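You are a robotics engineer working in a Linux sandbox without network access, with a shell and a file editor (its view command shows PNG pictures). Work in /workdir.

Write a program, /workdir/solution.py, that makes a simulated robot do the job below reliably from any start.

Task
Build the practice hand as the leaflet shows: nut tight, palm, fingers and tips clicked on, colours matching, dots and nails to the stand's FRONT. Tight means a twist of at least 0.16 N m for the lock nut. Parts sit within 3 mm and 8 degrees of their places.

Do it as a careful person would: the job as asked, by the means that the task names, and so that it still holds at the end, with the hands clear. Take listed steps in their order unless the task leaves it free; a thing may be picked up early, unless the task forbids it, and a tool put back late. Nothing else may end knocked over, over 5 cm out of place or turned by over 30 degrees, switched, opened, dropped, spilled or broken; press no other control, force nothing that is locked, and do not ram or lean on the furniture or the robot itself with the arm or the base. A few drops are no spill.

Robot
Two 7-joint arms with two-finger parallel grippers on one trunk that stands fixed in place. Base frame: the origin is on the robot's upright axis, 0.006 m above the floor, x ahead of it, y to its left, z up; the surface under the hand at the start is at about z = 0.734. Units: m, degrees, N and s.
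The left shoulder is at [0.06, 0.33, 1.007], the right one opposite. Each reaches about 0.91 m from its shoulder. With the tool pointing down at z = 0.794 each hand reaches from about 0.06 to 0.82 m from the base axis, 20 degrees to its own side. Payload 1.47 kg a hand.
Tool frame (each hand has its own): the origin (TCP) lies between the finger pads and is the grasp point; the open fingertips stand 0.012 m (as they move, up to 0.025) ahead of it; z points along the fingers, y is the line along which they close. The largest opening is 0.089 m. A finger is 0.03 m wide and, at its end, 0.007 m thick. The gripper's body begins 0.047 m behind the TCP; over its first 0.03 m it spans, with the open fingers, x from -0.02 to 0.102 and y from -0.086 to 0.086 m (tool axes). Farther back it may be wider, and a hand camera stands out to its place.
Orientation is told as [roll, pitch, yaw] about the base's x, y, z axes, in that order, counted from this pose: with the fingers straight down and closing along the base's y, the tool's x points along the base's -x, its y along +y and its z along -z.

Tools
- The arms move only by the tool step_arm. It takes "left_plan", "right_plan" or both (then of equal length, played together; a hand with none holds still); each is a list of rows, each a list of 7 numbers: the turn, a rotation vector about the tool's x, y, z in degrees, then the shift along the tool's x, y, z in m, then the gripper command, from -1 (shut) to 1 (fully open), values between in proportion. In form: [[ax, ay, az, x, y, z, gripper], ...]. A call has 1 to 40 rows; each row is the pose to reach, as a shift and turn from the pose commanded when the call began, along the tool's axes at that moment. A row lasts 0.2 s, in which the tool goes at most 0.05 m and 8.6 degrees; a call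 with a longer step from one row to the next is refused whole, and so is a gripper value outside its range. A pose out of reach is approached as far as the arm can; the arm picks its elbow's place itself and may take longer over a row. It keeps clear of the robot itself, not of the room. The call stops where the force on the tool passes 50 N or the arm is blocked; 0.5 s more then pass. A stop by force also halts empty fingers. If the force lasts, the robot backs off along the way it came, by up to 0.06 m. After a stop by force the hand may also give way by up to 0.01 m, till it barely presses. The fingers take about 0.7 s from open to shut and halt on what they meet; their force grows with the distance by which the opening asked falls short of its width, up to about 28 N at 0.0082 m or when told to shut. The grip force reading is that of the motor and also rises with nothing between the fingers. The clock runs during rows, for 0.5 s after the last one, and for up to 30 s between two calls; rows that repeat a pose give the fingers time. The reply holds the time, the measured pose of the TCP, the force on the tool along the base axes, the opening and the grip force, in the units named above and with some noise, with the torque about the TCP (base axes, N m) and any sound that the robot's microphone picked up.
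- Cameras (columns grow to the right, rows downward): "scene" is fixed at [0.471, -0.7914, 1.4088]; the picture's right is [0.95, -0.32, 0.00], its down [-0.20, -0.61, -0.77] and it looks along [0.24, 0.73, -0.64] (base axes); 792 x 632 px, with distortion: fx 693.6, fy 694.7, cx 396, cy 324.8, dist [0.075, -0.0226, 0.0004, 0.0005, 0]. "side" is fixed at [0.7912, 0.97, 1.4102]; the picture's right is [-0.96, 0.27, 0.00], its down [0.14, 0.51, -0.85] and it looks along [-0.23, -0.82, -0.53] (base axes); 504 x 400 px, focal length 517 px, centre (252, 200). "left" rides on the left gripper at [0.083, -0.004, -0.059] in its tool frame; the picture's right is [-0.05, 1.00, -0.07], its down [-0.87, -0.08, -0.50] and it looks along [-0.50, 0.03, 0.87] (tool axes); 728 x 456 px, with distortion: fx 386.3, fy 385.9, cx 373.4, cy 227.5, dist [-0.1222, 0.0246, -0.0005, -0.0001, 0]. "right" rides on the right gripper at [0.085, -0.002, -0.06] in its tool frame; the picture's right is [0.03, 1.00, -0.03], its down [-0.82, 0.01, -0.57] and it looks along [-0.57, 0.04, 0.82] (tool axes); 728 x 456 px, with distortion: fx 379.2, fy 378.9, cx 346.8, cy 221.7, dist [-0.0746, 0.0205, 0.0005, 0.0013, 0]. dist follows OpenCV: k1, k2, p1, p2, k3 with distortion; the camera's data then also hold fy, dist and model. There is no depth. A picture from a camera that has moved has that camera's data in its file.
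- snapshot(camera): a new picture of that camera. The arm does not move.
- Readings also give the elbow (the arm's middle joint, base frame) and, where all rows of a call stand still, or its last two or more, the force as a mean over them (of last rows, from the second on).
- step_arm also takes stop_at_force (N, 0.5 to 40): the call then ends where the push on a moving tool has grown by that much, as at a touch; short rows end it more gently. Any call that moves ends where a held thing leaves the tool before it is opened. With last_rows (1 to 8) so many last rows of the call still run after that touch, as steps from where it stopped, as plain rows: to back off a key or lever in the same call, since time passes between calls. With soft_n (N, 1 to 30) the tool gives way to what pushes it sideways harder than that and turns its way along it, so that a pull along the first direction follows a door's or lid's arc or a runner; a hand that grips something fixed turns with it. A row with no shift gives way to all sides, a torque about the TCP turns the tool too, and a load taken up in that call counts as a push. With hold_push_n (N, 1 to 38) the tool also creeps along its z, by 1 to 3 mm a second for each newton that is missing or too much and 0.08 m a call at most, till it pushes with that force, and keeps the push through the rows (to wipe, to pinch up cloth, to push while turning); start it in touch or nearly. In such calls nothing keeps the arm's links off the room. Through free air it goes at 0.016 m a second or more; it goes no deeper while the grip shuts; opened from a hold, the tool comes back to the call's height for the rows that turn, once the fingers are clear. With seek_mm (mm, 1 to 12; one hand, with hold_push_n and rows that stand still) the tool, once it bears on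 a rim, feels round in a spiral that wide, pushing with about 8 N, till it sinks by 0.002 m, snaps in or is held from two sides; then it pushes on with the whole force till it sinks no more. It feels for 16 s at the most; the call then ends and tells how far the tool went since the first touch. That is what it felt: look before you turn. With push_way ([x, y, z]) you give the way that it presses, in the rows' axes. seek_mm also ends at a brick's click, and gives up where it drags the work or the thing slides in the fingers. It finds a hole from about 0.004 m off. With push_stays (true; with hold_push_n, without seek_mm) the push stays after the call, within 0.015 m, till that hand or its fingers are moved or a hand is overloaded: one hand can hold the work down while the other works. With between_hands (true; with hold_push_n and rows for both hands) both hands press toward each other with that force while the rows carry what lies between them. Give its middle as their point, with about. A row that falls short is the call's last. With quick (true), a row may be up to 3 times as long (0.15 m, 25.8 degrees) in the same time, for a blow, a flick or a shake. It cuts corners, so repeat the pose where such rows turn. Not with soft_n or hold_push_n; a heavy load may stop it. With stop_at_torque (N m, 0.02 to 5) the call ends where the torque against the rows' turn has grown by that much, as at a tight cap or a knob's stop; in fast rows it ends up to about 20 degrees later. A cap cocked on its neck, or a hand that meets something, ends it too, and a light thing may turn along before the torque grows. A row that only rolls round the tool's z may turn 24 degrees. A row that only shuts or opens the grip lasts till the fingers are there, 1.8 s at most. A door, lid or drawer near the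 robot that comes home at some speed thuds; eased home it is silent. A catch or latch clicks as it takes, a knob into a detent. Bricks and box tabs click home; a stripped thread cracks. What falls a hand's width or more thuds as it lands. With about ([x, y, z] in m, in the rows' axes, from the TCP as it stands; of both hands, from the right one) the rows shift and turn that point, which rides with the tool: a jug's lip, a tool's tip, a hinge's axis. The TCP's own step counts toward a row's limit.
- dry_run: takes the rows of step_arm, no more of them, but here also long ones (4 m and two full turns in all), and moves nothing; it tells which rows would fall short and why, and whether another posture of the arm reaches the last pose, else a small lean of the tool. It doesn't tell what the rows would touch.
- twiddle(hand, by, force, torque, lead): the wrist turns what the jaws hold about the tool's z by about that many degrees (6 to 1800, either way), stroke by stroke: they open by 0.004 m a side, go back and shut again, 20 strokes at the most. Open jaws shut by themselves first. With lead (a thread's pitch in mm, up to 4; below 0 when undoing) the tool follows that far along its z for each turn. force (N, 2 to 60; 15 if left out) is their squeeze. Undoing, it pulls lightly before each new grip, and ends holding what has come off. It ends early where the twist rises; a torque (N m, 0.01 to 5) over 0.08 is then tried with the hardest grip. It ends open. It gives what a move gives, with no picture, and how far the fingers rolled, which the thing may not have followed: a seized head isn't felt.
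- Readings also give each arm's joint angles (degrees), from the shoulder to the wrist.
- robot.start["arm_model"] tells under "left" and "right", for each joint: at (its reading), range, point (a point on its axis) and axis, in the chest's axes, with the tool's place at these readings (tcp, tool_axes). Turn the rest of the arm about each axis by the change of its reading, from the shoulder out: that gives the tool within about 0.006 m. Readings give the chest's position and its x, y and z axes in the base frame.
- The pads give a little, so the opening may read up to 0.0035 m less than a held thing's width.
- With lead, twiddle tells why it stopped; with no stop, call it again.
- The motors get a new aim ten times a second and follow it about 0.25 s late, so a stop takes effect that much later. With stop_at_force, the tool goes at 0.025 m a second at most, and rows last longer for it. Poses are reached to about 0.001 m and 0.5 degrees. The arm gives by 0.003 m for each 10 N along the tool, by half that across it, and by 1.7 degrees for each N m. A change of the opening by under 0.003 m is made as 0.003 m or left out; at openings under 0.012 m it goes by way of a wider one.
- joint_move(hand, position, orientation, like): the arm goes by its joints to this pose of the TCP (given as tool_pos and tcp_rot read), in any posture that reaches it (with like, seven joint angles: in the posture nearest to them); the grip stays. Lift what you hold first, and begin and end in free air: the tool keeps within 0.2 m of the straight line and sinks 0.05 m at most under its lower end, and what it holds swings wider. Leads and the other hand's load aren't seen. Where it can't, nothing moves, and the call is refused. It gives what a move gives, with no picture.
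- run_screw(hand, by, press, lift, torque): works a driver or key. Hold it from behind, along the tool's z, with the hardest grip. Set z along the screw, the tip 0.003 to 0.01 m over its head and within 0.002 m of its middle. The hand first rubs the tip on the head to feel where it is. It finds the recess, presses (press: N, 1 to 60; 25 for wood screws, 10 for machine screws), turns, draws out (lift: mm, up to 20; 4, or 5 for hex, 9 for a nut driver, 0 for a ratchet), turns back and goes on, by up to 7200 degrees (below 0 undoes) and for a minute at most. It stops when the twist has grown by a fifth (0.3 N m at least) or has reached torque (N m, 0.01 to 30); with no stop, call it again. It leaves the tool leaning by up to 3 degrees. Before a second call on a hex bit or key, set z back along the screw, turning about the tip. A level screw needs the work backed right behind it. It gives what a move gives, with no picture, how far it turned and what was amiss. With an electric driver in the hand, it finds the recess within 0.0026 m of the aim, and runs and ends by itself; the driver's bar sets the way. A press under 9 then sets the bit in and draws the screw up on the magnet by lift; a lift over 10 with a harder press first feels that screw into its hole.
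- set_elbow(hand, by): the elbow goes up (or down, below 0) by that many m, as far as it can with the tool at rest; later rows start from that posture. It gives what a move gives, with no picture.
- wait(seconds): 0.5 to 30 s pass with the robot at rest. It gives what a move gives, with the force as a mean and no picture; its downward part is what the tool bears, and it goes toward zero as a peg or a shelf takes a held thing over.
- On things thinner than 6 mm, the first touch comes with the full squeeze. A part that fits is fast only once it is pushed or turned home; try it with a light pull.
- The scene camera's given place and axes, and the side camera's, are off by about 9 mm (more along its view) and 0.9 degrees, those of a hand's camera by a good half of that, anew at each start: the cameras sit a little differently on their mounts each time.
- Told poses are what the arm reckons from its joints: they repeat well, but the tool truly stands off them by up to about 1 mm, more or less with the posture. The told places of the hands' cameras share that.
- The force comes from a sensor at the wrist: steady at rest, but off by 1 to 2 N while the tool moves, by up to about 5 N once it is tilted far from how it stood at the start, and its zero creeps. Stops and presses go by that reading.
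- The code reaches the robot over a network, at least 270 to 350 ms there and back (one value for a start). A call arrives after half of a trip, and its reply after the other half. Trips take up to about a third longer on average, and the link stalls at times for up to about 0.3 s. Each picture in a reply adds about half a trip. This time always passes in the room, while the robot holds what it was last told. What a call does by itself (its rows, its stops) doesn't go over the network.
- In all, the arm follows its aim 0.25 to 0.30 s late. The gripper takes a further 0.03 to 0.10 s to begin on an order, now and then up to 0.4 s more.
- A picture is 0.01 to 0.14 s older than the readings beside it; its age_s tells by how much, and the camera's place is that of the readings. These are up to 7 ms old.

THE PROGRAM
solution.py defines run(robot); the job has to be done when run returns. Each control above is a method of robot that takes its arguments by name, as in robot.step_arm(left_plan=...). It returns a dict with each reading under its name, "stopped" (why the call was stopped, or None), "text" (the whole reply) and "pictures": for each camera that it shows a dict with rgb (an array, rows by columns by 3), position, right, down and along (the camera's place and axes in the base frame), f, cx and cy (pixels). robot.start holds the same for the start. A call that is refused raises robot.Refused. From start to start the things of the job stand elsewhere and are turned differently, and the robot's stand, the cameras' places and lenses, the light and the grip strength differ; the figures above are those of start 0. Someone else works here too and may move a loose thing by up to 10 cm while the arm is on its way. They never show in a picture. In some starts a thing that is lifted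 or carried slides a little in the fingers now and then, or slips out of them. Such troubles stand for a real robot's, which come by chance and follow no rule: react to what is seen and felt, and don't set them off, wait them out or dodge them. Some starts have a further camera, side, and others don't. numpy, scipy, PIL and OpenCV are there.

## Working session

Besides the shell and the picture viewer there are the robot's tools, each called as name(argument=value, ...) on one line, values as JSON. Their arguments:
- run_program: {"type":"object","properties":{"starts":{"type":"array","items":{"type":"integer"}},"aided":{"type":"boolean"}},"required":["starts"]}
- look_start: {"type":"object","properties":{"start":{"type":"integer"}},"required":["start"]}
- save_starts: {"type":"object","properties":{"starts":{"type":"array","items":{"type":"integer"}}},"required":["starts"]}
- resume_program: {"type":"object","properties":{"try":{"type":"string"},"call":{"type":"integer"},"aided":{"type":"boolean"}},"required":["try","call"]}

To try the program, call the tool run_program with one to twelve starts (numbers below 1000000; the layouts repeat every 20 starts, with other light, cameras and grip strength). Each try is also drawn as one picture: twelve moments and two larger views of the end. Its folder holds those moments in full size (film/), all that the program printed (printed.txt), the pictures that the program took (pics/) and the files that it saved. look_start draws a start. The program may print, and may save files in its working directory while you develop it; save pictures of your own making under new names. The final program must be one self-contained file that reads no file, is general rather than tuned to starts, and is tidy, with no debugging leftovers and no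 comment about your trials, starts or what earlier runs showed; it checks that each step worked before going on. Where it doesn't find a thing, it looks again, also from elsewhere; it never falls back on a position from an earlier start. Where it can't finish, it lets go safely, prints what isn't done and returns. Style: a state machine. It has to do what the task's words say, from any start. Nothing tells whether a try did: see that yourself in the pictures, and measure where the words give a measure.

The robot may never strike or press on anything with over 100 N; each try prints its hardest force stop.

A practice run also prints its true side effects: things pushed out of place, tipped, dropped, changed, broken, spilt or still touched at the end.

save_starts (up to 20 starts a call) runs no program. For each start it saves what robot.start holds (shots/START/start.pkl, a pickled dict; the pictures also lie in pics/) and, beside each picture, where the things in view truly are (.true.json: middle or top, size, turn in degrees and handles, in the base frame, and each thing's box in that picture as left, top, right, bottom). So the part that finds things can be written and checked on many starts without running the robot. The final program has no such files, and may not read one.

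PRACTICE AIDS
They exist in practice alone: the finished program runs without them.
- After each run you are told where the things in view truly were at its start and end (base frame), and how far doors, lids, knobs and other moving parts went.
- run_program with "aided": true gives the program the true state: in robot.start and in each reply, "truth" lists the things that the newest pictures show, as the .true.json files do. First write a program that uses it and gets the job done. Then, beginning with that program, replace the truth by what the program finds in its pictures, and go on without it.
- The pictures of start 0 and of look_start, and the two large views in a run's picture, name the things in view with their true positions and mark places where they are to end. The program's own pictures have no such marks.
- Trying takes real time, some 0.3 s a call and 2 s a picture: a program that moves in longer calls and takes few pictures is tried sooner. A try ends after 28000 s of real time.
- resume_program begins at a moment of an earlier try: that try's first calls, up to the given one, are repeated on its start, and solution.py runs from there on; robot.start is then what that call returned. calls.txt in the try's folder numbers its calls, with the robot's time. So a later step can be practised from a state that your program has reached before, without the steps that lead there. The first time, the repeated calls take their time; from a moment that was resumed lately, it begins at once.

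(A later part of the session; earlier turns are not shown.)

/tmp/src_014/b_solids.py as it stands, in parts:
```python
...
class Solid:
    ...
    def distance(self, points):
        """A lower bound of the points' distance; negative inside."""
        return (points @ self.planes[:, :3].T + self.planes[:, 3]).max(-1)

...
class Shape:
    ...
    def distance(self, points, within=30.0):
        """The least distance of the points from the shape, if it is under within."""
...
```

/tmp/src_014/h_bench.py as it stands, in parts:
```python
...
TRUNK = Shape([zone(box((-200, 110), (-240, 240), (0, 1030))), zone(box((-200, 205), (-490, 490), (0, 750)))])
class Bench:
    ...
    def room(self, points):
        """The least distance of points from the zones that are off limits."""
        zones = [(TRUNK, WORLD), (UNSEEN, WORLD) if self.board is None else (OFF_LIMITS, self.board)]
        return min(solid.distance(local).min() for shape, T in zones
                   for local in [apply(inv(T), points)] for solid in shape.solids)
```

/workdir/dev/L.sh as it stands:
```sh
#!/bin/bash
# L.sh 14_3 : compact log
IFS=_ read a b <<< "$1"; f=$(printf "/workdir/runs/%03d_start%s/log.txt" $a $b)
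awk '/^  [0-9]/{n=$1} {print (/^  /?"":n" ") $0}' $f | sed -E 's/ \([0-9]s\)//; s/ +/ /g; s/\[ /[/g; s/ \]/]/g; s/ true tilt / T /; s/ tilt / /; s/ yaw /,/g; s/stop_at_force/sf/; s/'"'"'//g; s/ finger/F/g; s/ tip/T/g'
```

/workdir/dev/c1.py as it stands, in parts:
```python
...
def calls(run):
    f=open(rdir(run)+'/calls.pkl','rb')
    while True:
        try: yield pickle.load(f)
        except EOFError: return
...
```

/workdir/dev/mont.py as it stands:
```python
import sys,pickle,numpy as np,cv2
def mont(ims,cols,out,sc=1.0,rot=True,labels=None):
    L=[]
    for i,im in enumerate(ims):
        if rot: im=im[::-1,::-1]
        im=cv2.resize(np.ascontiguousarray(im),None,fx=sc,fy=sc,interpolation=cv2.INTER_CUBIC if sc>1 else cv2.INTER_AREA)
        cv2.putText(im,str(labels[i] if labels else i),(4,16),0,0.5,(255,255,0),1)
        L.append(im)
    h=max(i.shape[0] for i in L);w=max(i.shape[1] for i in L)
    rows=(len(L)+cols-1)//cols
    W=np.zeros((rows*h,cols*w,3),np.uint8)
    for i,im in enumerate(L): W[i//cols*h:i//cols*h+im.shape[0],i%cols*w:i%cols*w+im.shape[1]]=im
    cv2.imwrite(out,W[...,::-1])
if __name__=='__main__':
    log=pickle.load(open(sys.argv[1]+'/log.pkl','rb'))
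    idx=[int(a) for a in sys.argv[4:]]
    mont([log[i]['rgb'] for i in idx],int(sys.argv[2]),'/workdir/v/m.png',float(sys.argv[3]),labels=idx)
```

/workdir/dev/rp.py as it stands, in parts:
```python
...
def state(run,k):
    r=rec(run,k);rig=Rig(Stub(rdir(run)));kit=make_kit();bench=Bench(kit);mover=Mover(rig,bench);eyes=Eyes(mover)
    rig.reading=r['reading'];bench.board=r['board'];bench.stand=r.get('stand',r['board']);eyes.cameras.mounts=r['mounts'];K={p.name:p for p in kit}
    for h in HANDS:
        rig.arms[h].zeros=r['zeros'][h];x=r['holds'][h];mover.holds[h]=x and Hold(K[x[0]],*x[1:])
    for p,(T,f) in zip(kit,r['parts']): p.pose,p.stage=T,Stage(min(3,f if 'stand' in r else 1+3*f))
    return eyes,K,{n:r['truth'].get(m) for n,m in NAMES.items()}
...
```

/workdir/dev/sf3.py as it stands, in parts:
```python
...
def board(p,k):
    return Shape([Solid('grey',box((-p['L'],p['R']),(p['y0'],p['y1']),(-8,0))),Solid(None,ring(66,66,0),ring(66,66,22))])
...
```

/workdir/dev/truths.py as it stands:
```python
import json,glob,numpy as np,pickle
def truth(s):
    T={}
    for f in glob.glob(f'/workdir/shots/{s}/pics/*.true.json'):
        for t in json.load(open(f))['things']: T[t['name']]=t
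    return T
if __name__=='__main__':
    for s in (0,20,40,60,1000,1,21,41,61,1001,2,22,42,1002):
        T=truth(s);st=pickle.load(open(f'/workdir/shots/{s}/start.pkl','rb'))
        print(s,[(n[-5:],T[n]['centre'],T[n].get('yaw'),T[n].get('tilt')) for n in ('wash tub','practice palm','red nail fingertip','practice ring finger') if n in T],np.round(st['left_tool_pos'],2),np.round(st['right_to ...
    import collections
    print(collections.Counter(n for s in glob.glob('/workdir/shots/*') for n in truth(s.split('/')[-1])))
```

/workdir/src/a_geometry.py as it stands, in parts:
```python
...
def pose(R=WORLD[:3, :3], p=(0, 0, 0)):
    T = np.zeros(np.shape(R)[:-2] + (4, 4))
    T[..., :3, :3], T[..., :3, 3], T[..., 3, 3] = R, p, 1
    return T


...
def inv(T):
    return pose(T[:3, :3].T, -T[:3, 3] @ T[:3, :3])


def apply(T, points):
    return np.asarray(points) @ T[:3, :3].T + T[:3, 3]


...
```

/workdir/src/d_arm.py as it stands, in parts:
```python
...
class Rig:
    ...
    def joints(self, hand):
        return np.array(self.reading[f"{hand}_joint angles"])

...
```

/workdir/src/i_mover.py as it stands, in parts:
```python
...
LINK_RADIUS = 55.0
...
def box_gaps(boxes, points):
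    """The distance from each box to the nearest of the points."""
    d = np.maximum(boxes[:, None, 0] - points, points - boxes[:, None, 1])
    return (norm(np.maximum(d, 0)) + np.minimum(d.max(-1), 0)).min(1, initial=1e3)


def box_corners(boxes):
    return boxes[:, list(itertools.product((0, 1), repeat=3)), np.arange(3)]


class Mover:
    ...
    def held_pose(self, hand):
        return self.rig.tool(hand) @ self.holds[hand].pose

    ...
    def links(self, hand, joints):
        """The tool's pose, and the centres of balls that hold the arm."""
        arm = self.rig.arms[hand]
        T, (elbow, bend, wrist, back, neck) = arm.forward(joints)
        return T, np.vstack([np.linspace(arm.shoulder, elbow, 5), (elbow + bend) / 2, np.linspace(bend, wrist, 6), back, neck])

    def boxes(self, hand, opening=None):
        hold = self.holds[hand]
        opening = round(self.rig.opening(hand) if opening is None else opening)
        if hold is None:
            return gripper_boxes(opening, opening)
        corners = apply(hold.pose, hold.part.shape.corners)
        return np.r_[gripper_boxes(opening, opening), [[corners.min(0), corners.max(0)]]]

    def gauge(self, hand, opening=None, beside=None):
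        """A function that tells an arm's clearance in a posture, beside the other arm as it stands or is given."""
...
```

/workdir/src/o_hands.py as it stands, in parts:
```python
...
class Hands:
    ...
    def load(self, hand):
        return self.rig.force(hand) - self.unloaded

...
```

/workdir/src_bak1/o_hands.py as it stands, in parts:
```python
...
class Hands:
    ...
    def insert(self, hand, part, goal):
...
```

```bash
cd /workdir && cat src/e_view.py src/f_fit.py src/j_find.py src/k_parts_find.py
```

```text
# ---------------------------------------------------------------- pictures

# Each colour's ranges of hue, saturation and lightness, reckoned from the board's grey.
COLOURS = {"skin": ((-64, -24), (0.17, 0.5), (-0.4, 2)), "brass": ((-95, -60), (0.45, 3), (-0.9, 2)),
           "black": ((-180, 180), (-1, 0.08), (-4, -0.33)), "white": ((-180, 180), (-1, 0.14), (0.2, 2)),
           "steel": ((-180, 180), (-1, 0.1), (-4, 2)), "hole": ((-180, 180), (-1, 3), (-4, -0.3)),
           "red": ((-22, 10), (0.55, 3), (-0.9, 0.6)), "pink": ((3, 26), (0.3, 0.75), (0.0, 2)),
           "purple": ((38, 70), (0.2, 3), (-1.2, 0.7)), "teal": ((155, 215), (0.12, 3), (-1.2, 0.7)),
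           "yellow": ((-95, -66), (0.42, 3), (-0.5, 2))}


def within(value, low, high, soft):
    """1 inside a range, falling to 0 over soft beyond it."""
    return np.clip(1 + np.minimum(value - low, high - value) / soft, 0, 1)


class View:
    """One picture with its camera."""

    def __init__(self, picture, hand=None, joints=None):
        self.hand, self.joints, self.tool = hand, joints, None
        self.rgb = np.ascontiguousarray(picture["rgb"], np.uint8)
        self.smooth = cv2.GaussianBlur(self.rgb.astype(np.float32), (0, 0), 0.7)
        self.size = np.array(self.rgb.shape[1::-1])
        self.focal = np.array([picture["f"], picture.get("fy", picture["f"])])
        self.centre = np.array([picture["cx"], picture["cy"]]) - 0.5
        self.dist = np.array(picture.get("dist", np.zeros(5)), float)
        axes = np.c_[picture["right"], picture["down"], picture["along"]]
        self.told = pose(Rotation.from_matrix(axes).as_matrix(), np.array(picture["position"]) * 1e3)
        self.pose = self.told
        self.grey = np.ones(3)
        self.blockers, self.maps = [], {}

    def project(self, points, base=WORLD):
        c = apply(inv(self.pose) @ base, points)
        depth = np.maximum(c[..., 2], 1.0)
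        x, y = np.clip(c[..., 0] / depth, -2.5, 2.5), np.clip(c[..., 1] / depth, -2.5, 2.5)
        k1, k2, p1, p2, k3 = self.dist
        r = np.minimum(x * x + y * y, 2.5)
        gain = 1 + r * (k1 + r * (k2 + r * k3)) + 2 * (p1 * y + p2 * x)
        return np.stack([x * gain + p2 * r, y * gain + p1 * r], -1) * self.focal + self.centre

    def rays(self, pixels):
        """The directions of pixels, in the camera's axes."""
        flat = ((np.asarray(pixels, float) - self.centre) / self.focal).reshape(-1, 1, 2)
        flat = cv2.undistortPointsIter(flat, np.eye(3), self.dist, None, None, (3, 30, 1e-8))
        return unit(np.c_[flat[:, 0], np.ones(len(flat))])

    def inside(self, pixels, border=3):
        return ((pixels > border) & (pixels < self.size - 1 - border)).all(-1)

    def shows(self, points, others=(), margin=1.0):
        """Which of the points are in the picture and behind no gripper or other thing."""
        shown = self.inside(self.project(points))
        eye, middle = self.pose[:3, 3], points.mean(0)
        spread = norm(points - middle).max() + margin
        for shape, T in (*self.blockers, *others):
            back = inv(T)
            here, at, local = apply(back, eye), apply(back, middle), apply(back, points)
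            way = unit(at - here)
            for solid in shape.solids:
                off = solid.middle - here
                if off @ off - (off @ way) ** 2 < (solid.radius + spread) ** 2:
                    shown &= ~solid.crossed(local, here, margin)
        return shown

    def covered(self, things, margin):
        """A mask of the pixels that things cover, widened by a margin in pixels."""
        mask = np.zeros(self.rgb.shape[:2], np.uint8)
        for shape, T in things:
            for solid in shape.solids:
                if apply(inv(self.pose) @ T, solid.corners)[:, 2].min() > 2:
                    hull = cv2.convexHull(self.project(solid.corners, T).round().astype(np.int32))
                    cv2.fillConvexPoly(mask, hull, 1)
                    cv2.polylines(mask, [hull], True, 1, 2 * margin + 1)
        return mask

    @cached_property
    def free(self):
        return self.covered(self.blockers, 4) == 0

    def sample(self, pixels):
        """The colours at pixels, scaled so that the board's grey is 1."""
        flat = pixels.astype(np.float32).reshape(len(pixels), -1, 2)
        colours = cv2.remap(self.smooth, flat, None, cv2.INTER_LINEAR, borderMode=cv2.BORDER_REPLICATE)
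        return colours.reshape(pixels.shape[:-1] + (3,)) / np.float32(self.grey)

    @cached_property
    def tones(self):
        """Each pixel's redness, blueness and lightness, as logarithms."""
        red, green, blue = cv2.split(np.log(self.smooth / np.float32(self.grey) + np.float32(0.05)))
        return cv2.merge([red - green, blue - green, np.maximum(red, np.maximum(green, blue))])

    def likeness(self, colour):
        """How well each pixel matches a colour, from 0 to 1."""
        if colour not in self.maps:
            (hue_low, hue_high), saturations, lightnesses = COLOURS[colour]
            redness, blueness, lightness = cv2.split(self.tones)
            saturation, hue = cv2.cartToPolar(redness, blueness, angleInDegrees=True)
            middle = (hue_low + hue_high) / 2
            self.maps[colour] = (within(middle + wrap(hue - middle), hue_low, hue_high, 10)
                                 * within(saturation, *saturations, max(0.06, 0.3 * saturations[0]))
                                 * within(lightness, *lightnesses, 0.2)).astype(np.float16)
        return self.maps[colour]


# ---------------------------------------------------------------- fitting shapes to pictures

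CONTRAST = np.array([[0.33, 0.33, 0.33], [1, -1, 0], [0.5, 0.5, -1]], np.float32).T


def outline(shape, T, view, others=()):
    """The visible points of a shape's outlines, in its own axes, and their normals in the picture."""
    eye, found = apply(inv(T), view.pose[:3, 3]), [np.zeros((0, 5))]
    for piece in shape.solids + shape.marks:
        flat = isinstance(piece, Mark)
        if piece.colour is None or flat and unit(eye - piece.middle) @ piece.normal < piece.steep:
            continue
        pixels = view.project(piece.corners, T)
        first = cv2.convexHull(pixels.astype(np.float32), returnPoints=False)[:, 0]
        second = np.roll(first, -1)
        sides = pixels[second] - pixels[first]
        run = np.r_[0, np.cumsum(norm(sides) + 1e-6)]
        count = int(min(run[-1] / 2.5, 150)) + 1
        at = (np.arange(count) + 0.5) / count * run[-1]
        k = np.searchsorted(run, at) - 1
        t = ((at - run[k]) / (run[k + 1] - run[k]))[:, None]
        points = piece.corners[first[k]] * (1 - t) + piece.corners[second[k]] * t
        hidden = np.zeros(count, bool)
        for solid in shape.solids:
            if solid is not piece and not (flat and solid.distance(piece.middle) < 0.6):
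                hidden |= solid.crossed(points, eye, -0.3 if flat else 0.3, behind=solid.colour == piece.colour)
        found.append(np.c_[points, unit(sides[k][:, ::-1] * [1, -1])][~hidden])
    found = np.vstack(found)
    if len(found):
        found = found[view.shows(apply(T, found[:, :3]), others)]
    return found[:, :3], found[:, 3:]


def edges(view, pixels, normals, reach):
    """How far along each normal the nearest strong edge lies, and how clear it is (0 to 1)."""
    steps = np.arange(-reach - 1.5, reach + 1.6, 0.5)
    line = pixels[:, None] + normals[:, None] * steps[:, None]
    along = (normals[:, ::-1] * [1, -1])[:, None]
    profile = (view.sample(line - along) + view.sample(line) + view.sample(line + along)) @ CONTRAST / 3
    slope, steps = norm(profile[:, 4:] - profile[:, :-4]), steps[3:-3]
    before, here, after = slope[:, :-2], slope[:, 1:-1], slope[:, 2:]
    merit = (here >= before) * (here > after) * here * np.exp(-0.85 * (steps / reach) ** 2)
    best = np.arange(len(merit)), merit.argmax(1)
    a, b, c = before[best], here[best], after[best]
    offset = steps[best[1]] + 0.25 * np.clip((a - c) / np.minimum(a - 2 * b + c, -1e-9), -1, 1)
    return offset, np.clip((b - 0.04) / 0.15, 0, 1) * (merit[best] > 0)


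def robust_step(slopes, offsets, trust, reach, spread, moved):
    """The least-squares step that explains the offsets, heeding no outliers and straying little from the start."""
    prior, step = 1 / np.maximum(spread, 1e-3) ** 2, np.zeros(len(moved))
    for scale in np.array([0.6, 0.4, 0.25, 0.25]) * reach:
        weighted = slopes.T * (trust / (1 + ((offsets - slopes @ step) / scale) ** 2))
        step = np.linalg.solve(weighted @ slopes + np.diag(prior), weighted @ offsets - prior * moved)
    return step


def refine(shape, T, views, spread, others=(), reaches=(6, 4, 3, 2, 2), axes=WORLD, pivot=None):
    """The pose near T that lays a shape's outlines on the pictures' edges.

    spread tells how far T may be off: three angles about the pivot and three lengths, along the given axes.
    """
    moved = np.zeros(6)
    centre = pose(axes[:3, :3], apply(T, shape.middle if pivot is None else pivot))

    def placed(x):
        return centre @ pose(turn(x[:3]), x[3:]) @ inv(centre) @ T

    for reach in reaches:
        now, nearby = placed(moved), [placed(moved + d) for d in 0.01 * np.eye(6)]
        rows = [np.zeros((0, 8))]
        for view in views:
            points, normals = outline(shape, now, view, others)
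            if len(points) > 3:
                pixels = view.project(points, now)
                slopes = [((view.project(points, P) - pixels) * normals).sum(1) * 100 for P in nearby]
                rows.append(np.column_stack([*slopes, *edges(view, pixels, normals, reach)]))
        rows = np.vstack(rows)
        moved += robust_step(rows[:, :6], rows[:, 6], 0.5 * rows[:, 7], reach, spread, moved)
    return placed(moved)


def support(shape, T, views, others=()):
    """The share of a shape's visible outlines that lies on edges of the pictures."""
    hits = [np.zeros(6)]
    for view in views:
        points, normals = outline(shape, T, view, others)
        if len(points):
            offset, clear = edges(view, view.project(points, T), normals, 4)
            slack = 0.7 + 0.4 * view.focal[0] / norm(T[:3, 3] - view.pose[:3, 3])
            hits.append(clear * np.exp(-0.5 * (offset / slack) ** 2))
    return np.concatenate(hits).mean()


# ---------------------------------------------------------------- finding the stand

YAWS = np.arange(-180, 180, 0.5)


def grid(xs, ys, z=0.0):
    return np.stack(np.meshgrid(xs, ys, [z]), -1)[:, :, 0].astype(float)


def colours_at(view, points):
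    """The colours that a view has at points, and which of them it really shows."""
    pixels = view.project(points)
    at = np.clip(pixels, 0, view.size - 1).astype(int)
    return view.sample(pixels), view.inside(pixels) & view.free[at[..., 1], at[..., 0]]


def dark_discs(views):
    """Likely places of the stand's foot: a dull dark disc within a duller, brighter ring."""
    radius = norm(grid(*[np.arange(-100, 101, 5)] * 2))
    masks = [m.astype(np.float32) / m.sum() for m in ((radius > 30) & (radius < 57), (radius > 68) & (radius < 95))]
    places = np.array([grid(np.arange(350, 1050, 5), np.arange(-600, 700, 5), z) for z in range(730, 795, 8)])
    total, count = np.zeros(places.shape[:3]), np.full(places.shape[:3], 2.0)
    for view, (k, level) in itertools.product(views, enumerate(places)):
        colours, shown = colours_at(view, level)
        light = np.log(colours + 0.05)
        disc, around = (cv2.filter2D(np.dstack([value * shown, shown]), -1, mask)
                        for value, mask in zip((light.max(-1), np.minimum(light.min(-1), 0.2)), masks))
        weight = np.minimum(disc[..., 1], around[..., 1]) > 0.7
        total[k] += weight * (around[..., 0] / (around[..., 1] + 1e-3) - disc[..., 0] / (disc[..., 1] + 1e-3))
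        count[k] += weight
    merit = total / count
    peaks = merit == ndimage.maximum_filter(merit, (19, 21, 21))
    return places[peaks][np.argsort(-merit[peaks])[:4]] - 9 * Z


def lettering(views, foot):
    """For each of the YAWS of the stand, how much the views show of the word FRONT where it would then be."""
    word = np.zeros(len(YAWS))
    for view in views:
        colours, shown = colours_at(view, foot + box(range(-18, 19), (-48, -45, -42), (FOOT_TOP,)) @ rot(2, -YAWS))
        word += abs(np.diff(colours[..., 1].reshape(len(YAWS), -1, 3), axis=1)).mean((1, 2)) * shown.all(1)
    return word


def board_yaw(views, foot):
    """The turn at which the board's rim best follows the pictures, with the word FRONT ahead of the rod."""
    xs, ys = np.arange(-360, 361, 30), np.arange(-110, 131, 30)
    rim = np.array([np.r_[box(xs, np.add(BOARD_Y, (-d, d)), (0,)), box(np.add(BOARD_X, (-d, d)), ys, (0,))] for d in (-9, 9)])
    merit, word = np.zeros(len(YAWS)), lettering(views, foot)
    for view in views:
        colours, shown = colours_at(view, foot + np.einsum("aij,bkj->abki", rot(2, YAWS), rim))
        merit += (np.minimum(norm((colours[:, 0] - colours[:, 1]) @ CONTRAST), 0.3) * shown.all(1)).sum(1)
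    return YAWS[np.argmax(merit * (word >= np.roll(word, len(YAWS) // 2)))]


def find_board(views):
    """The pose of the board, with its origin under the stand's rod, or None."""
    for foot in dark_discs(views):
        T = refine(STAND, shift(foot), views, (0, 0, 0, 9, 9, 9), reaches=(12, 8, 5))
        T = pose(rot(2, board_yaw(views, T[:3, 3])), T[:3, 3])
        T = refine(BOARD, T, views, (0, 0, 2, 5, 5, 5), reaches=(8, 5, 3, 2, 2))
        if min(support(BOARD, T, views), support(STAND, T, views)) > 0.35:
            return T
    return None


def find_stand(views, built, last):
    """The pose of the stand, with what is built on it, after it has left its last pose; or None."""
    for foot in dark_discs(views):
        T = refine(STAND, pose(last[:3, :3], [*foot[:2], last[2, 3]]), views, (0, 0, 0, 9, 9, 0), reaches=(12, 8, 5, 3))
        yaw = YAWS[ndimage.gaussian_filter1d(lettering(views, T[:3, 3]), 12, mode="wrap").argmax()]
        if abs(wrap(yaw - heading(last[:3, 0]))) > 4:
            T = pose(rot(2, yaw), T[:3, 3])
        fits = [refine(built, T @ pose(rot(2, turned)), views, (0, 0, 3, 2, 2, 0), reaches=(6, 3, 2))
                for turned in ((0, -12, 12, -24, 24) if built.marks else (0,))]
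        merit, T = max(((support(built, T, views), T) for T in fits), key=itemgetter(0))
        if merit > 0.3:
            return T
    return None


# ---------------------------------------------------------------- finding the parts

WORK_X, WORK_Y = (-440, 510), (-185, 215)
GOOD_FIT = 0.3
STRESS = {"skin": 1, "brass": 1, "black": 1, "white": 1.5, "hole": 1.5}


def balance(views, board):
    """The board's grey as one camera sees it."""
    places = apply(board, grid(range(-370, 371, 10), range(-115, 136, 10)))
    return np.median(np.vstack([np.multiply(colours[shown], view.grey) for view in views
                                for colours, shown in [colours_at(view, places)]]), 0)


def plainness(view, board):
    """How much each pixel looks like the bare board or table that lies behind it, from 0 to 1."""
    if "plain" not in view.maps:
        around = apply(board, np.r_[box(range(-400, 480, 8), (-160, -150, 170, 185), (-8,)), box((410, 440, 470), range(-150, 180, 8), (-8,))])
        colours, shown = colours_at(view, around)
        red, green, blue = np.log(np.median(colours[shown], 0) + 0.05) if shown.sum() > 8 else np.zeros(3)
        on_board = np.zeros(view.rgb.shape[:2], np.uint8)
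        pixels = view.project(grid(np.linspace(*BOARD_X, 40), np.linspace(*BOARD_Y, 15)), board)
        for cell in np.stack([pixels[:-1, :-1], pixels[1:, :-1], pixels[1:, 1:], pixels[:-1, 1:]], 2).reshape(-1, 4, 2):
            if view.inside(cell, -150).all():
                cv2.fillConvexPoly(on_board, cell.astype(np.int32), 1)
        table = (within(norm(view.tones[..., :2] - [red - green, blue - green]), 0, 0.04, 0.08)
                 * within(view.tones[..., 2] - red, -9, 0.1, 0.25))
        grey = within(norm(view.tones[..., :2]), 0, 0.04, 0.05) * within(view.tones[..., 2], -0.2, 0.15, 0.15)
        view.maps["plain"] = np.where(cv2.erode(on_board, None), grey, np.maximum(table, grey)).astype(np.float16)
    return view.maps["plain"]


def spot_pixels(shape, colour, poses, view):
    """Where a shape's spots of one colour show in a view for each pose, and the area that each shows."""
    points, normals, seen = shape.spots[colour]
    R, p = poses[:, :3, :3], poses[:, None, :3, 3]
    eye = unit(((view.pose[:3, 3] - p) @ R)[:, 0] - shape.middle)
    areas = np.maximum(eye @ normals.T - 0.15 * norm(normals), 0) * seen[(eye @ BEARINGS.T).argmax(1)]
    return view.project(points @ R.transpose(0, 2, 1) + p), areas


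def agreement(shape, T, views, others=()):
    """For each colour of a shape: the area that the views show in this colour, and the area that they should."""
    tally = {colour: np.zeros(2) for colour in shape.spots}
    for view, colour in itertools.product(views, shape.spots):
        (pixels,), (areas,) = spot_pixels(shape, colour, T[None], view)
        shown = view.shows(apply(T, shape.spots[colour][0]), others)
        u, v = pixels[shown].round().astype(int).T
        areas = areas[shown] * (view.focal[0] / norm(T[:3, 3] - view.pose[:3, 3])) ** 2
        tally[colour] += areas @ view.likeness(colour)[v, u], areas.sum()
    return tally


def quality(shape, T, views, others=()):
    """How well a shape in a pose matches the edges and the colours of the views, from 0 to 1."""
    right, due = np.array(list(agreement(shape, T, views, others).values())).T
    weight = due / (due + 0.04 * due.sum() + 1)
    return support(shape, T, views, others) * (weight @ (right / (due + 1))) / (weight.sum() + 1e-6)


def set_roll(shape, T, views, others=()):
    """A finger's pose with its turn about its own axis set right, by its outlines and by where its dot shows or doesn't."""
    def merit(T):
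        seen, due = agreement(shape, T, views, others)[shape.marks[0].colour]
        return support(shape, T, views, others) + 0.25 * (2 * seen - due) / (due + 15)
    return max((refine(shape, T @ pose(rot(2, roll)), views, (1, 1, 12, 1, 1, 1), others, (4, 3, 2, 2), T)
                for roll in range(0, 360, 20)), key=merit)


def views_of(views, point, most=5):
    """The nearest of the views that show a point."""
    shown = [view for view in views if view.shows(point[None], margin=3)[0] and view.inside(view.project(point), 12)]
    return sorted(shown, key=lambda view: norm(view.pose[:3, 3] - point))[:most]


class Finder:
    """Looks for parts that rest on the board or the table, in a set of views."""

    def __init__(self, bench, views, least=GOOD_FIT):
        self.bench, self.views, self.least = bench, views, least
        self.things, self.maps = [], {}

    def evidence(self, view, colour):
        """What each pixel says for (up to 1) or against (down to -1) something new of a colour."""
        if (view, colour) not in self.maps:
            like, plain = view.likeness(colour).astype(np.float32), plainness(view, self.bench.board).astype(np.float32)
            evidence = like * (1 - 0.95 * plain) - (1 - like) * (0.4 + 0.4 * plain)
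            evidence[view.covered(self.things, 1) > 0] = -0.05
            evidence[~view.free] = evidence[[0, -1]] = evidence[:, [0, -1]] = 0
            self.maps[view, colour] = evidence
        return self.maps[view, colour]

    def lookup(self, view, colour, pixels):
        u, v = (np.clip(pixels[..., k] + 0.5, 0, view.size[k] - 1).astype(np.int32) for k in (0, 1))
        return self.evidence(view, colour)[v, u]

    def clues(self, colour, heights, blur, most):
        """The places on the ground over which the views agree on seeing a colour."""
        places = apply(self.bench.board, grid(np.arange(*WORK_X, 2), np.arange(*WORK_Y, 2)))
        places[..., 2] = self.bench.ground(places)
        merit = np.full(places.shape[:2], -1.0)
        for height in heights:
            total, count = 0, 0.7
            for view in self.views:
                said = self.lookup(view, colour, view.project(places + height * Z))
                weight = (said != 0) * np.minimum((350 / norm(places - view.pose[:3, 3])) ** 3, 1.5)
                total, count = total + weight * np.maximum(said, -0.15), count + weight
            merit = np.maximum(merit, ndimage.gaussian_filter(total / count, blur / 2))
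        peaks = (merit == ndimage.maximum_filter(merit, 11 + int(blur))) & (merit > 0.06)
        return list(places[peaks][np.argsort(-merit[peaks])[:most]])

    def guesses(self, shape, place):
        """Unlike resting poses near a place, each with the area that speaks for it and that area's share."""
        yaws = np.arange(0, 360, 15)
        turns = np.vstack([rot(2, yaws if shape.keyed or tilt == 90 else [0]) @ rot(0, tilt) @ rot(2, roll)
                           for tilt, roll in shape.rests])
        poses = pose(turns, place - turns @ shape.middle * [1, 1, 0] - (turns[:, 2] @ shape.corners.T).min(1)[:, None] * Z)
        steps = grid(*[np.linspace(-1, 1, 9)] * 2).reshape(-1, 3)
        steps = steps[norm(steps) < 1.1] * (9 + 0.25 * shape.radius)
        merit, ideal = np.zeros((len(poses), len(steps))), np.ones(len(poses))
        views = views_of(self.views, place + 10 * Z, 4)
        for view, colour in itertools.product(views, shape.spots):
            pixels, areas = spot_pixels(shape, colour, poses, view)
            which, spot = np.nonzero(areas)
            moves = (view.project(place + steps + 10 * Z) - view.project(place + 10 * Z)).astype(np.float32)
            said = self.lookup(view, colour, pixels[which, spot, None].astype(np.float32) + moves)
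            shares = csr_matrix((areas[which, spot], (which, np.arange(len(which)))), (len(poses), len(which)))
            merit += STRESS.get(colour, 4) / len(views) * (shares @ said)
            ideal += STRESS.get(colour, 4) / len(views) * (shares @ (said[:, len(steps) // 2] != 0))
        poses[:, :3, 3] += steps[merit.argmax(1)]
        merit, kept = merit.max(1), []
        share = merit / ideal
        for k in np.argsort(-merit / np.sqrt(ideal)):
            alike = (poses[k, :3, :3] * poses[kept, :3, :3]).sum(1)[:, 0 if shape is PALM else 2:].min(1)
            if (alike < (0.3 if share.max() > 0.5 else 0.8)).all():
                kept.append(k)
        return [(merit[k], share[k], poses[k]) for k in kept]

    def leanings(self, shape, T):
        """A guess as it is and, where it lies across the board's edge, also leaning on that."""
        yield T
        corners = apply(T, shape.corners)
        ground = self.bench.ground(corners)
        if np.ptp(ground) > 0:
            slope = np.linalg.lstsq(corners[:, :2] - corners[:, :2].mean(0), ground - ground.mean())[0]
            T = about(turn_onto(Z, np.r_[-unit(slope) * min(norm(slope), 0.25), 1]), corners.mean(0)) @ T
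            corners = apply(T, shape.corners)
        gap = (corners[:, 2] - self.bench.ground(corners)).min()
        if np.ptp(ground) > 0 or abs(gap) > 2:
            yield shift(-gap * Z) @ T

    def polish(self, shape, T):
        """A guess fitted to the edges, and its quality."""
        views = views_of(self.views, apply(T, shape.middle))
        spread, reach = (7, 7, 12, 4, 4, 3), 2 + shape.radius // 6
        T = refine(shape, T, views[:3], spread, self.things, (reach, 1 + reach // 2))
        if quality(shape, T, views[:3], self.things) < 0.5 * GOOD_FIT:
            return 0, T
        T = refine(shape, T, views, spread, self.things, (4, 3, 2))
        return quality(shape, T, views, self.things), T

    def places_for(self, parts):
        shape = parts[0].shape
        if parts[0].parent is None:
            return self.clues(shape.solids[0].colour, (10,) if shape.height < 20 else (20, 40), 12, 4)
        places = self.clues("skin", (9,), 4, len(parts) + 4)
        for part in parts:
            for solid in part.shape.solids:
                if solid.colour not in STRESS:
                    places += [p for p in self.clues(solid.colour, (3, 9, 15), 1.5, 2)
                               if all(norm(p - known) > 17 for known in places)]
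        return places

    def assign(self, parts, places=None):
        """Gives each of some similar parts the pose that suits it best, no two in one place."""
        self.things, self.maps = self.bench.things(), {}
        heaps, table = [], {}
        for place in places or self.places_for(parts):
            guesses = [self.guesses(part.shape, place) for part in parts]
            top_merit, top_share = np.max([guess[:2] for found in guesses for guess in found], 0)
            for row, (part, found) in enumerate(zip(parts, guesses)):
                for merit, share, guess in found:
                    if merit < 0.4 * top_merit or share < max(0.72 * top_share - 0.05, 0.03):
                        continue
                    fit, T = max((self.polish(part.shape, T) for T in self.leanings(part.shape, guess)), key=itemgetter(0))
                    centre = apply(T, part.shape.middle)[:2]
                    heap = next((k for k, known in enumerate(heaps) if norm(known - centre) < 15), len(heaps))
                    if fit > table.get((row, heap), (self.least,))[0]:
                        heaps[heap:heap + 1], table[row, heap] = [centre], (fit, T)
        fits = np.array([[table.get((row, heap), (0,))[0] for heap in range(len(heaps))] for row in range(len(parts))])
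        for row, heap in zip(*linear_sum_assignment(-fits ** 2)):
            if fits[row, heap]:
                parts[row].pose = table[row, heap][1]

    def find(self, parts):
        """Finds what it can of the parts, the large ones first."""
        for shape in (PALM, SLEEVE, COLLAR, NUT):
            for part in parts:
                if part.shape is shape:
                    self.assign([part])
        small = [part for part in parts if part.parent]
        if small:
            self.assign(small)
```

```bash
cd /workdir && dev/L.sh 15_12 | awk '$1>=183 && $1<=206' | cut -c1-230; echo; dev/L.sh 15_11 | awk '/put_on.*/{c++} c>=3' | head -60 | cut -c1-220
```

```text
 183 t333 step_ l [745.3 339.7 785.5] F [-0.4 -0.2 0.2] Tz0.00 w32.5 {sf: 5.0} 
 184 t335 step_ l [745.4 340. 781.2] F [-0.6 -0.1 0.3] Tz0.01 w32.5 {sf: 5.0} 
 185 t337 step_ l [745.4 340. 781.3] F [-0.3 -0.2 0.4] Tz0.01 w21.3 
 186 t340 step_ l [744.9 340.1 821.2] F [-0.3 -0.1 -0.2] Tz0.01 w21.3 {sf: 10} 
 187 snap left
187 sight_held q0.52 [743.4 341.3 799.6] 89.5,84.1 | err [0.4 1.3 -0.4] T 89,84.0 inhand [-21.4 0. 21.5]
187 set_down left
 188 t343 joint l [693.3 262.7 988.1] F [-0.1 -0.1 -0.2] Tz0.00 w21.3 
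 189 t345 joint l [610.4 241.1 1148.8] F [-0.3 0. -0.2] Tz-0.01 w21.3 
 190 t347 joint l [646.5 183.9 1062.8] F [-0.1 0.1 -0.1] Tz-0.01 w21.3 
 191 t349 joint l [653.8 115.3 983.5] F [-0.3 0.2 -0.4] Tz-0.04 w21.3 
 192 t351 joint l [633.8 52.9 909.2] F [-0.2 0.4 -0.1] Tz-0.04 w21.3 
 193 t353 joint l [598.2 16. 844.6] F [-0.7 0.7 -0.7] Tz-0.08 w21.3 
 194 t355 joint l [562.5 10.4 810.5] F [-0.5 0.6 -0.3] Tz-0.04 w21.3 
 196 snap left
196 sight_held q0.55 [583.5 7. 808.6] 1.4,76.5 | err [0.5 -0. 0.6] T 2,82.0 inhand [-21.6 0.7 21.]
 197 t361 step_ l [562.8 11.1 774.6] F [-0.6 0.5 0.1] Tz-0.03 w21.3 {sf: 5.0} 
 198 t364 step_ l [562.7 11.3 771.1] F [-0.5 0.1 1.] Tz-0.01 w21.3 {sf: 2.5} {stopped: row 10: touch}
198 release thumbF
 199 t365 step_ l [562.7 11.3 771.] F [-0.8 0.3 0.1] Tz0.00 w28.4 
 200 t368 step_ l [530.8 15. 770.2] F [-0.6 0.4 0.] Tz-0.01 w28.4 {sf: 10} 
 201 t369 joint l [537. 60.8 768.3] F [7.7 -5.9 40.2] Tz-0.72 w22.8 
 202 t371 joint l [536.8 72.2 770.7] F [-3.1 1. 7.2] Tz-0.15 w27.5 {stopped: stopped: the force on the tool passed its limit at 60 N (the readings are from after the stop), differs: array([8., 8., -8., 0., -14., 2., -13.])}
202 !! locate [thumbF] n202: the left arm was stopped: stopped (left hand): the force on the tool passed its limit at 60 N (the readings are from after the stop); the commanded pose is now the measured one
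202 withdraw left
 203 t377 step_ l [536. 72.4 876.6] F [-0.4 0.4 -0.2] Tz-0.05 w28.4 {sf: 10} 
203 withdraw right
 204 t378 joint l [522.4 75.6 860.5] F [-0.5 -0.4 -0.1] Tz0.04 w28.4 
 205 t380 joint l [522.3 55.2 897.7] F [-0.6 -0.1 0.1] Tz0.02 w28.4 
 206 t382 joint l [538.9 43.8 987.5] F [-0.7 0.2 0.] Tz0.02 w28.4 

356 put_on left
 357 t646 joint l [649.7 165.7 1098.] F [1.4 -1.8 -0.7] Tz0.09 w18.8 {differs: array([10., -0., -10., 0., -4., -0., 3.])}
 358 t648 joint l [686.2 57.1 1034.] F [1.2 -0.3 -1.2] Tz-0.06 w18.8 
 359 t650 joint l [690.3 4.9 985.5] F [1. -0.1 -0.5] Tz-0.09 w18.8 
 361 snap left
361 sight_held q0.46 [691.5 1.2 969.8] 0.2,-94.9 | err [1.5 0.2 0.8] T 2,-92.0 inhand [-17.9 0.2 27.2]
 362 t654 step_ l [690.3 5. 957.4] F [1.2 0. -0.8] Tz-0.11 w18.8 {sf: 5.0} 
 363 t656 joint r [514.3 -338.9 1076.2] F [-0.9 -0.2 1.6] Tz0.04 w38.0 
 364 t658 joint r [563.7 -252.7 1052.7] F [-1. -0.1 1.4] Tz0.04 w38.0 
 365 t660 joint r [593.4 -130.3 1026.7] F [0.1 0.1 1.6] Tz0.02 w38.0 {differs: array([-11., -0., 11., 0., 0., -0., -0.])}
 366 t662 joint r [581.1 18.9 993.1] F [-0.4 -0.1 1.4] Tz0.05 w38.0 
 368 snap left
 369 snap right
369 track s0.74 [697.7 62.1] -95.0 true [697. 62.] -95.0
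369 sight_held q0.57 [691.5 1.7 941.] 0.2,-95.5 | err [1.5 0.7 1.] T 2,-93.0 inhand [-18.5 0.3 27.5]
369 aim 2 [690.6 4.9 942.] move [0.3 -0.5 -15.2] turn [-0.2 -0.1 0.4]
 370 t667 step_ l [690.6 5.4 954.3] F [0.9 -0.3 -1.] Tz-0.07 w18.8 {sf: 5.0} 
 371 snap left
 372 snap right
372 track s0.73 [697.5 62.2] -95.1 true [697. 62.] -95.0
372 sight_held q0.40 [691.8 1.2 938.4] 0.9,-95.2 | err [0.8 0.2 1.4] T 2,-92.0 inhand [-17.7 0.4 27.7]
372 aim 2 [690.5 5.5 942.1] move [-0.1 0.5 -12.2] turn [0.8 0. 0.]
 373 t670 step_ l [690.6 5.6 954.] F [0.9 -0.2 -1.] Tz-0.08 w18.8 {sf: 5.0} 
 374 t673 step_ l [690.6 5.3 949.7] F [0.9 -0.7 -0.4] Tz-0.08 w18.8 {sf: 4} {stopped: row 13: touch}
 375 t676 step_ l [690.2 5.6 949.1] F [0.9 -1.5 3.7] Tz-0.08 w18.8 
375 bear 6 load [0. -1.3 4.7] turned [0.2 0.2 0.] off [-0.3 0.2 7.]
 376 t678 step_ l [689.7 5.3 948.1] F [2.5 -2.2 8.4] Tz-0.11 w18.8 
376 bear 11 load [1.6 -2. 9.4] turned [0. -0.2 0.] off [-0.6 -0.2 6.]
 377 t680 step_ l [690. 5.5 946.4] F [2.1 -2.8 12.5] Tz-0.07 w18.8 
377 bear 16 load [1.2 -2.6 13.5] turned [-0.2 0.2 -0.1] off [-0.5 -0.2 4.3]
377 slide_on thumbT k0 True off [-0.5 -0.2 4.3]
 378 t682 step_ l [690.2 5.2 946.5] F [-0.2 -1.8 3.5] Tz-0.07 w18.8 
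378 bear 3 load [-1.1 -1.6 4.5] turned [0.4 0.5 -0.3] off [-0.5 -0.1 4.4]
378 release thumbT clicks 0 off [-0.5 -0.1 4.4]
 379 t683 step_ l [690.1 5.3 946.4] F [0.8 -0.6 -0.7] Tz-0.06 w25.6 
 380 t686 step_ l [686.1 32.8 979.6] F [0.3 -0.4 -0.5] Tz-0.02 w25.6 {sf: 10} 
 381 snap left
 382 snap right
382 track s0.74 [697.5 62.2] -95.1 true [697. 62.] -95.0
382 on_seat thumbT q0.70 [-0.1 -0.5 4.2] [-0.6 0.2 1.6] SEAT [691.7 1.5 925.5] 0.0,-95.1 | err [1.7 0.5 -4.5] T 2,-92.0
382 press thumbT
 383 t691 joint r [592.5 -130. 1026.3] F [-0.5 -0.1 1.5] Tz0.04 w38.0 
 384 t692 joint r [562.9 -251.6 1053.1] F [-0.2 -0.5 1.] Tz0.07 w38.0 
 385 t695 joint r [514. -338.5 1075.8] F [-0.3 0.1 1.3] Tz0.01 w38.0 
 386 t696 joint r [460.3 -396.6 1097.9] F [-0.8 -0.3 1.1] Tz0.02 w38.0 
 387 t698 step_ l [686.2 32.8 980.] F [0.9 -0.7 -0.7] Tz-0.07 w0.0 
 388 t699 joint l [697.9 -4.4 1069.3] F [0.9 -0.3 -0.4] Tz-0.05 w0.0 
 389 t701 joint l [679. 18.1 1219.] F [1.6 -0.6 -0.6] Tz-0.04 w0.0 
 390 t703 joint l [709.6 17.4 1036.1] F [1.5 0.1 -1.7] Tz-0.01 w0.0 
 391 t707 joint l [672.3 2.9 997.7] F [1.2 -0.4 -1.2] Tz0.04 w0.0 {differs: array([12., 38., -45., 6., -65., 10., 99.])}
 392 t709 step_ l [672.8 2.8 968.] F [1.4 -0.5 -1.6] Tz0.06 w0.0 {sf: 5.0} 
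 393 t713 step_ l [672.7 2.9 961.2] F [0.7 -0.3 2.] Tz0.06 w0.0 {sf: 4} 
 394 t715 step_ l [671.6 2.9 960.6] F [-0.4 -0.6 4.2] Tz0.08 w0.0 
394 bear 6 load [-1.8 -0.1 5.8] turned [-0.1 -0.3 0.]
 395 t717 step_ l [668.7 5. 959.3] F [-2.5 -0.5 7.8] Tz0.05 w0.0 
395 bear 11 load [-3.9 0. 9.4] turned [-0. 0.1 0.1]
 396 t719 step_ l [666.1 6.3 957.5] F [-0.3 -0.5 14.8] Tz0.05 w0.0 
396 bear 16 load [-1.7 0. 16.4] turned [0.2 0.1 0.1]
 397 t721 step_ l [665.8 6.6 957.3] F [0.5 -2. 19.3] Tz0.01 w0.0 
397 bear 21 load [-0.9 -1.5 20.9] turned [-0.1 -0.3 -0.2]
```

```bash
cd /workdir && cat dev/rp.py dev/build.sh dev/p1.py; cat > /tmp/h.py <<'E'
import sys,pickle; sys.path.insert(0,'/workdir/dev')
exec(open('/workdir/dev/rp.py').read())
E
python3 - <<'E'
import pickle
f=open('/workdir/runs/015_start12/calls.pkl','rb')
while True:
    try: n,c,a,r=pickle.load(f)
    except EOFError: break
    if 199<=n<=202: print(n,c,{k:v for k,v in a.items() if 'plan' not in k}, r['left_joint angles'], r['left_tool_pos'], r['left_tcp_rot'])
E
```

```text
from data import *
class Stub(Replay):
    def __init__(s,run):
        n=int(run.split('start')[1]);f=run+'/start.pkl'
        s.start=pickle.load(open(f if os.path.exists(f) else f'/workdir/shots/{n}/start.pkl','rb'))
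def rdir(run): return run if '/' in run else '/workdir/runs/%03d_start%s'%(int(run.split('_')[0]),run.split('_')[1])
def rec(run,k): return pickle.load(open(f'{rdir(run)}/v{k:04d}.pkl','rb'))
def ids(run): return sorted(int(f[-8:-4]) for f in glob.glob(rdir(run)+'/v0*.pkl')+glob.glob(rdir(run)+'/v1*.pkl')+glob.glob(rdir(run)+'/v2*.pkl'))
def getview(run,k):
    r=rec(run,k);v=View(dict(r['pic'],rgb=cv2.imdecode(r['pic']['rgb'],1)),r['hand'],r['joints']);v.pose,v.tool,v.grey=r['pose'],r['tool'],r['grey']
    v.blockers=[(gripper_shape(round(r['openings'][h]),h!=v.hand),r['tools'][h]) for h in HANDS];v.rec=r;v.id=k
    return v
def state(run,k):
    r=rec(run,k);rig=Rig(Stub(rdir(run)));kit=make_kit();bench=Bench(kit);mover=Mover(rig,bench);eyes=Eyes(mover)
    rig.reading=r['reading'];bench.board=r['board'];bench.stand=r.get('stand',r['board']);eyes.cameras.mounts=r['mounts'];K={p.name:p for p in kit}
    for h in HANDS:
        rig.arms[h].zeros=r['zeros'][h];x=r['holds'][h];mover.holds[h]=x and Hold(K[x[0]],*x[1:])
    for p,(T,f) in zip(kit,r['parts']): p.pose,p.stage=T,Stage(min(3,f if 'stand' in r else 1+3*f))
    return eyes,K,{n:r['truth'].get(m) for n,m in NAMES.items()}
def M(ims,cols,labels=None): mont(ims,cols,'/workdir/v/m.png',labels=labels)
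#!/bin/bash
# usage: build.sh [extra dev files appended after src]
cd /workdir; cat src/*.py "$@" > solution.py; python -m py_compile solution.py && wc -l solution.py
from data import *
def desc(m,T):
    G=m.grasp.pose;W=T@G
    return f"{m.hand[0]} m{m.grasp.merit:.2f} th{angle_between(G[:3,2],-Z)*np.sign(G[2,0]+1e-9):.0f} ph{wrap(heading(G[:3,1])-90):.0f} c{m.cost:.1f} e{np.degrees(np.arccos(-(m.goal.pose@G)[2,2])):.0f}"
for run in RUNS:
    n=int(run.split('start')[1])
    if len(sys.argv)>1 and str(n) not in sys.argv[1:]: continue
    kit=make_kit();rig=Rig(Replay(n));bench=Bench(kit);bench.board=pickle.load(open(f'cal{n}.pkl','rb'))[2];bench.stand=bench.board;mover=Mover(rig,bench)
    rig.reading=dict(rig.reading)
    for h in HANDS: rig.reading[h+'_joint angles']=mover.homes[h]
    for p,T in zip(kit,pickle.load(open(f'found{n}.pkl','rb'))): p.pose=T
    print('==',n,bench.board[:3,3].round())
    for p in kit:
        s=''
        if p.pose is not None:
          s=f'{p.name} {p.centre[:2].round()} t{angle_between(p.pose[:3,2],Z):.0f}:'
          for k in range(4):
            t=time.time()
            try: plan=Planner(mover,p).plan()
            except Trouble as e: s+=' FAIL';break
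            s+=f' [{desc(plan.move,p.pose)} {time.time()-t:.0f}s]'
            if plan.takeover: s+=' HO '+desc(plan.takeover,p.pose)
            if plan.seats or plan.takeover: break
            p.pose=plan.move.goal.pose
          print(s,flush=True)
        p.pose=bench.seat(p);p.stage=Stage.CHECKED
199 step_arm {} [103.8, 76.9, -54.8, 118.1, -114.3, 42.7, -157.8] [0.5623, 0.0111, 0.7707] [-164.1, 88.1, 8.4]
200 step_arm {'stop_at_force': 10} [108.6, 75.0, -53.6, 123.0, -111.6, 44.0, -158.6] [0.5304, 0.0148, 0.7699] [-163.6, 88.1, 8.9]
201 joint_move {'hand': 'left', 'position': [0.5249647049032535, 0.06472278128248005, 0.7459027072833468], 'orientation': [71.95995638645233, 50.15055152411381, -92.30804572579407], 'like': [97.40997843892664, 59.744164541838956, -47.395806592036486, 123.55196376272355, -96.03776641075211, 38.55522992387445, -143.27917355195035]} [98.4, 58.5, -51.0, 123.6, -97.6, 36.1, -144.7] [0.5366, 0.0605, 0.7681] [72.1, 50.4, -92.9]
202 joint_move {'hand': 'left', 'position': [0.511880358304279, 0.07022285913862913, 0.7460329882521018], 'orientation': [60.73927040653881, 11.58529977803444, -73.38253718923725], 'like': [86.21995687785329, 44.48832908367792, -41.19161318407296, 124.10392752544709, -80.47553282150423, 33.1104598477489, -127.9583471039007]} [94.1, 52.0, -49.0, 124.3, -94.0, 35.0, -141.2] [0.5364, 0.0719, 0.7705] [68.7, 38.6, -88.2]
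```

```bash
cd /workdir/dev && cat data.py | head -40; cat > /tmp/q.py <<'E'
from rp import *
eyes,K,tr=state('15_12',196); m=eyes.mover; rig=eyes.rig
p=K['thumb finger']; p.pose=m.held_pose('left'); p.pose[2,3]=eyes.bench.board[2,3]; m.holds['left']=None
rig.reading=dict(rig.reading); q0=np.array([108.6, 75.0, -53.6, 123.0, -111.6, 44.0, -158.6]); rig.reading['left_joint angles']=q0; rig.reading['left_gripper_width']=.0284
q1=np.array([97.41,59.74,-47.40,123.55,-96.04,38.56,-143.28]); c=m.gauge('left')
print(eyes.bench.board[:3,3])
for s in np.arange(0,4.1,.25):
    q=q0+s*(q1-q0); T=m.links('left',q)[0]; print(s,T[:3,3].round(),apply(inv(eyes.bench.board),T[:3,3]).round(),round(c(q),1))
E
timeout 100 python3 -c "exec(open('/tmp/q.py').read())"
```

```text
import sys,pickle,time,glob,os
for f in sorted(glob.glob('/workdir/src/*.py')): exec(compile(open(f).read(),f,'exec'))
from mont import mont
from truths import truth
np.set_printoptions(precision=2,suppress=True,linewidth=170)
class Replay:
    class Refused(Exception): pass
    def __init__(s,n): s.start=pickle.load(open(f'/workdir/shots/{n}/start.pkl','rb'))
    def snapshot(s,camera): return {'pictures':{camera:s.p}}
RUNS=sorted(glob.glob('/workdir/runs/00[67]_*'),key=lambda r:int(r.split('start')[1]))
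def load(run):
    n=int(run.split('start')[1]);r=Replay(n);rig=Rig(r);cams=Cameras(rig);views=[];T=truth(n)
    for p in pickle.load(open(run+'/log.pkl','rb'))[1:]:
        r.p=p;rig.reading=p['read'];views.append(cams.snap(p['cam']))
        for t in p['truth'] or []: T[t['name']]=t
    return n,cams,views,T
def ready(run):
    n,cams,views,T=load(run);cams.mounts,z,_=pickle.load(open(f'/workdir/dev/cal{n}.pkl','rb'))
    for h in HANDS: cams.rig.arms[h].zeros=z[h]
    for v in views: cams.place(v)
    return n,cams,views,T
SH={'wrist collar':COLLAR,'wrist sleeve':SLEEVE,'lock nut':NUT,'practice palm':PALM}
for d in DIGITS:
    SH['practice thumb' if d.name=='thumb' else f'practice {d.name} finger']=finger_shape(d.colour,d.half_width,d.length)
    SH[f'{d.colour} nail fingertip']=tip_shape(d.colour,.92*d.half_width)
def tpose(t):
    R=rot(2,t['yaw'])@rot(0,t['tilt']);return pose(R,np.array(t['centre'])*1e3-R@SH[t['name']].middle)
def show(sh,T,v,px=200,others=(),pad=10):
    P,N=outline(sh,T,v,others);u=v.project(sh.corners,T);m=(u.min(0)+u.max(0))/2;s=px/((u.max(0)-u.min(0)).max()+pad)
    im=cv2.warpAffine(v.rgb,np.array([[s,0,px/2-s*m[0]],[0,s,px/2-s*m[1]]]),(px,px),flags=cv2.INTER_CUBIC)
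    for q in (v.project(P,T)-m)*s+px/2: cv2.circle(im,(int(q[0]*16),int(q[1]*16)),10,(0,255,0),-1,cv2.LINE_AA,4)
    return im
NAMES={'collar':'wrist collar','sleeve':'wrist sleeve','nut':'lock nut','palm':'practice palm'}
for d in DIGITS:
    NAMES[d.name+' finger']='practice thumb' if d.name=='thumb' else f'practice {d.name} finger';NAMES[d.name+' tip']=f'{d.colour} nail fingertip'
def balanced(run):
    n,cams,views,T=ready(run);B=pickle.load(open(f'/workdir/dev/cal{n}.pkl','rb'))[2]
    for h in HANDS:
        vs=[v for v in views if v.hand==h];g=balance(vs,B)
        for v in vs: v.grey=g
[684.08  79.38 749.35]
0.0 [531.  15. 770.] [  47. -160.   21.] -70.0
0.25 [532.  32. 763.] [  30. -157.   14.] -52.3
0.5 [531.  46. 757.] [  16. -156.    7.] -36.3
0.75 [529.  57. 751.] [   5. -157.    1.] -22.8
1.0 [525.  65. 746.] [  -3. -159.   -3.] -24.9
1.25 [522.  70. 743.] [  -9. -162.   -6.] -30.0
1.5 [518.  73. 742.] [ -12. -166.   -8.] -32.3
1.75 [515.  73. 743.] [ -12. -169.   -7.] -31.6
2.0 [512.  71. 746.] [ -10. -172.   -3.] -27.7
2.25 [511.  66. 753.] [  -6. -174.    3.] -20.2
2.5 [511.  61. 762.] [  -1. -174.   13.] -12.3
2.75 [512.  54. 774.] [   6. -174.   25.] -1.8
3.0 [514.  47. 790.] [  13. -172.   41.] 12.9
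3.25 [518.  40. 809.] [  20. -169.   60.] 32.0
3.5 [524.  34. 831.] [  27. -164.   82.] 47.3
3.75 [530.  29. 857.] [  32. -158.  108.] 74.7
4.0 [538.  26. 885.] [  37. -152.  136.] 106.1
```

```bash
cd /workdir/dev && cat >> /tmp/q.py <<'E'
hand='left';T,own=m.links(hand,q0);boxes=m.boxes(hand);corners=box_corners(boxes).reshape(-1,3)
print(eyes.bench.room(apply(T,corners)), eyes.bench.room(own[3:])-55, 3*(box_gaps(boxes,apply(inv(T),own[:10])).min()-55)); print(own.round())
there,balls=m.links('right',rig.joints('right')); print(cdist(own,balls).min()-125, box_gaps(boxes, apply(inv(T), balls)).min() - LINK_RADIUS - 10)
print([s.distance(own[3:]).min()-55 for s in TRUNK.solids])
E
timeout 100 python3 -c "exec(open('/tmp/q.py').read())" | tail -19
```

```text
3.75 [530.  29. 857.] [  32. -158.  108.] 74.7
4.0 [538.  26. 885.] [  37. -152.  136.] 106.1
3.7065545483495725 -69.96597579919785 335.99455843113196
[[  60.  330. 1007.]
 [  47.  258. 1019.]
 [  34.  185. 1030.]
 [  20.  113. 1041.]
 [   7.   40. 1053.]
 [  55.   11. 1015.]
 [ 102.  -18.  977.]
 [ 137.  -11.  948.]
 [ 173.   -3.  919.]
 [ 209.    4.  891.]
 [ 244.   12.  862.]
 [ 280.   19.  833.]
 [ 286.   47.  762.]
 [ 345.   39.  764.]]
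191.09386651678403 409.4266474273993
[np.float64(-69.96597579919785), np.float64(25.983158557413105)]
```

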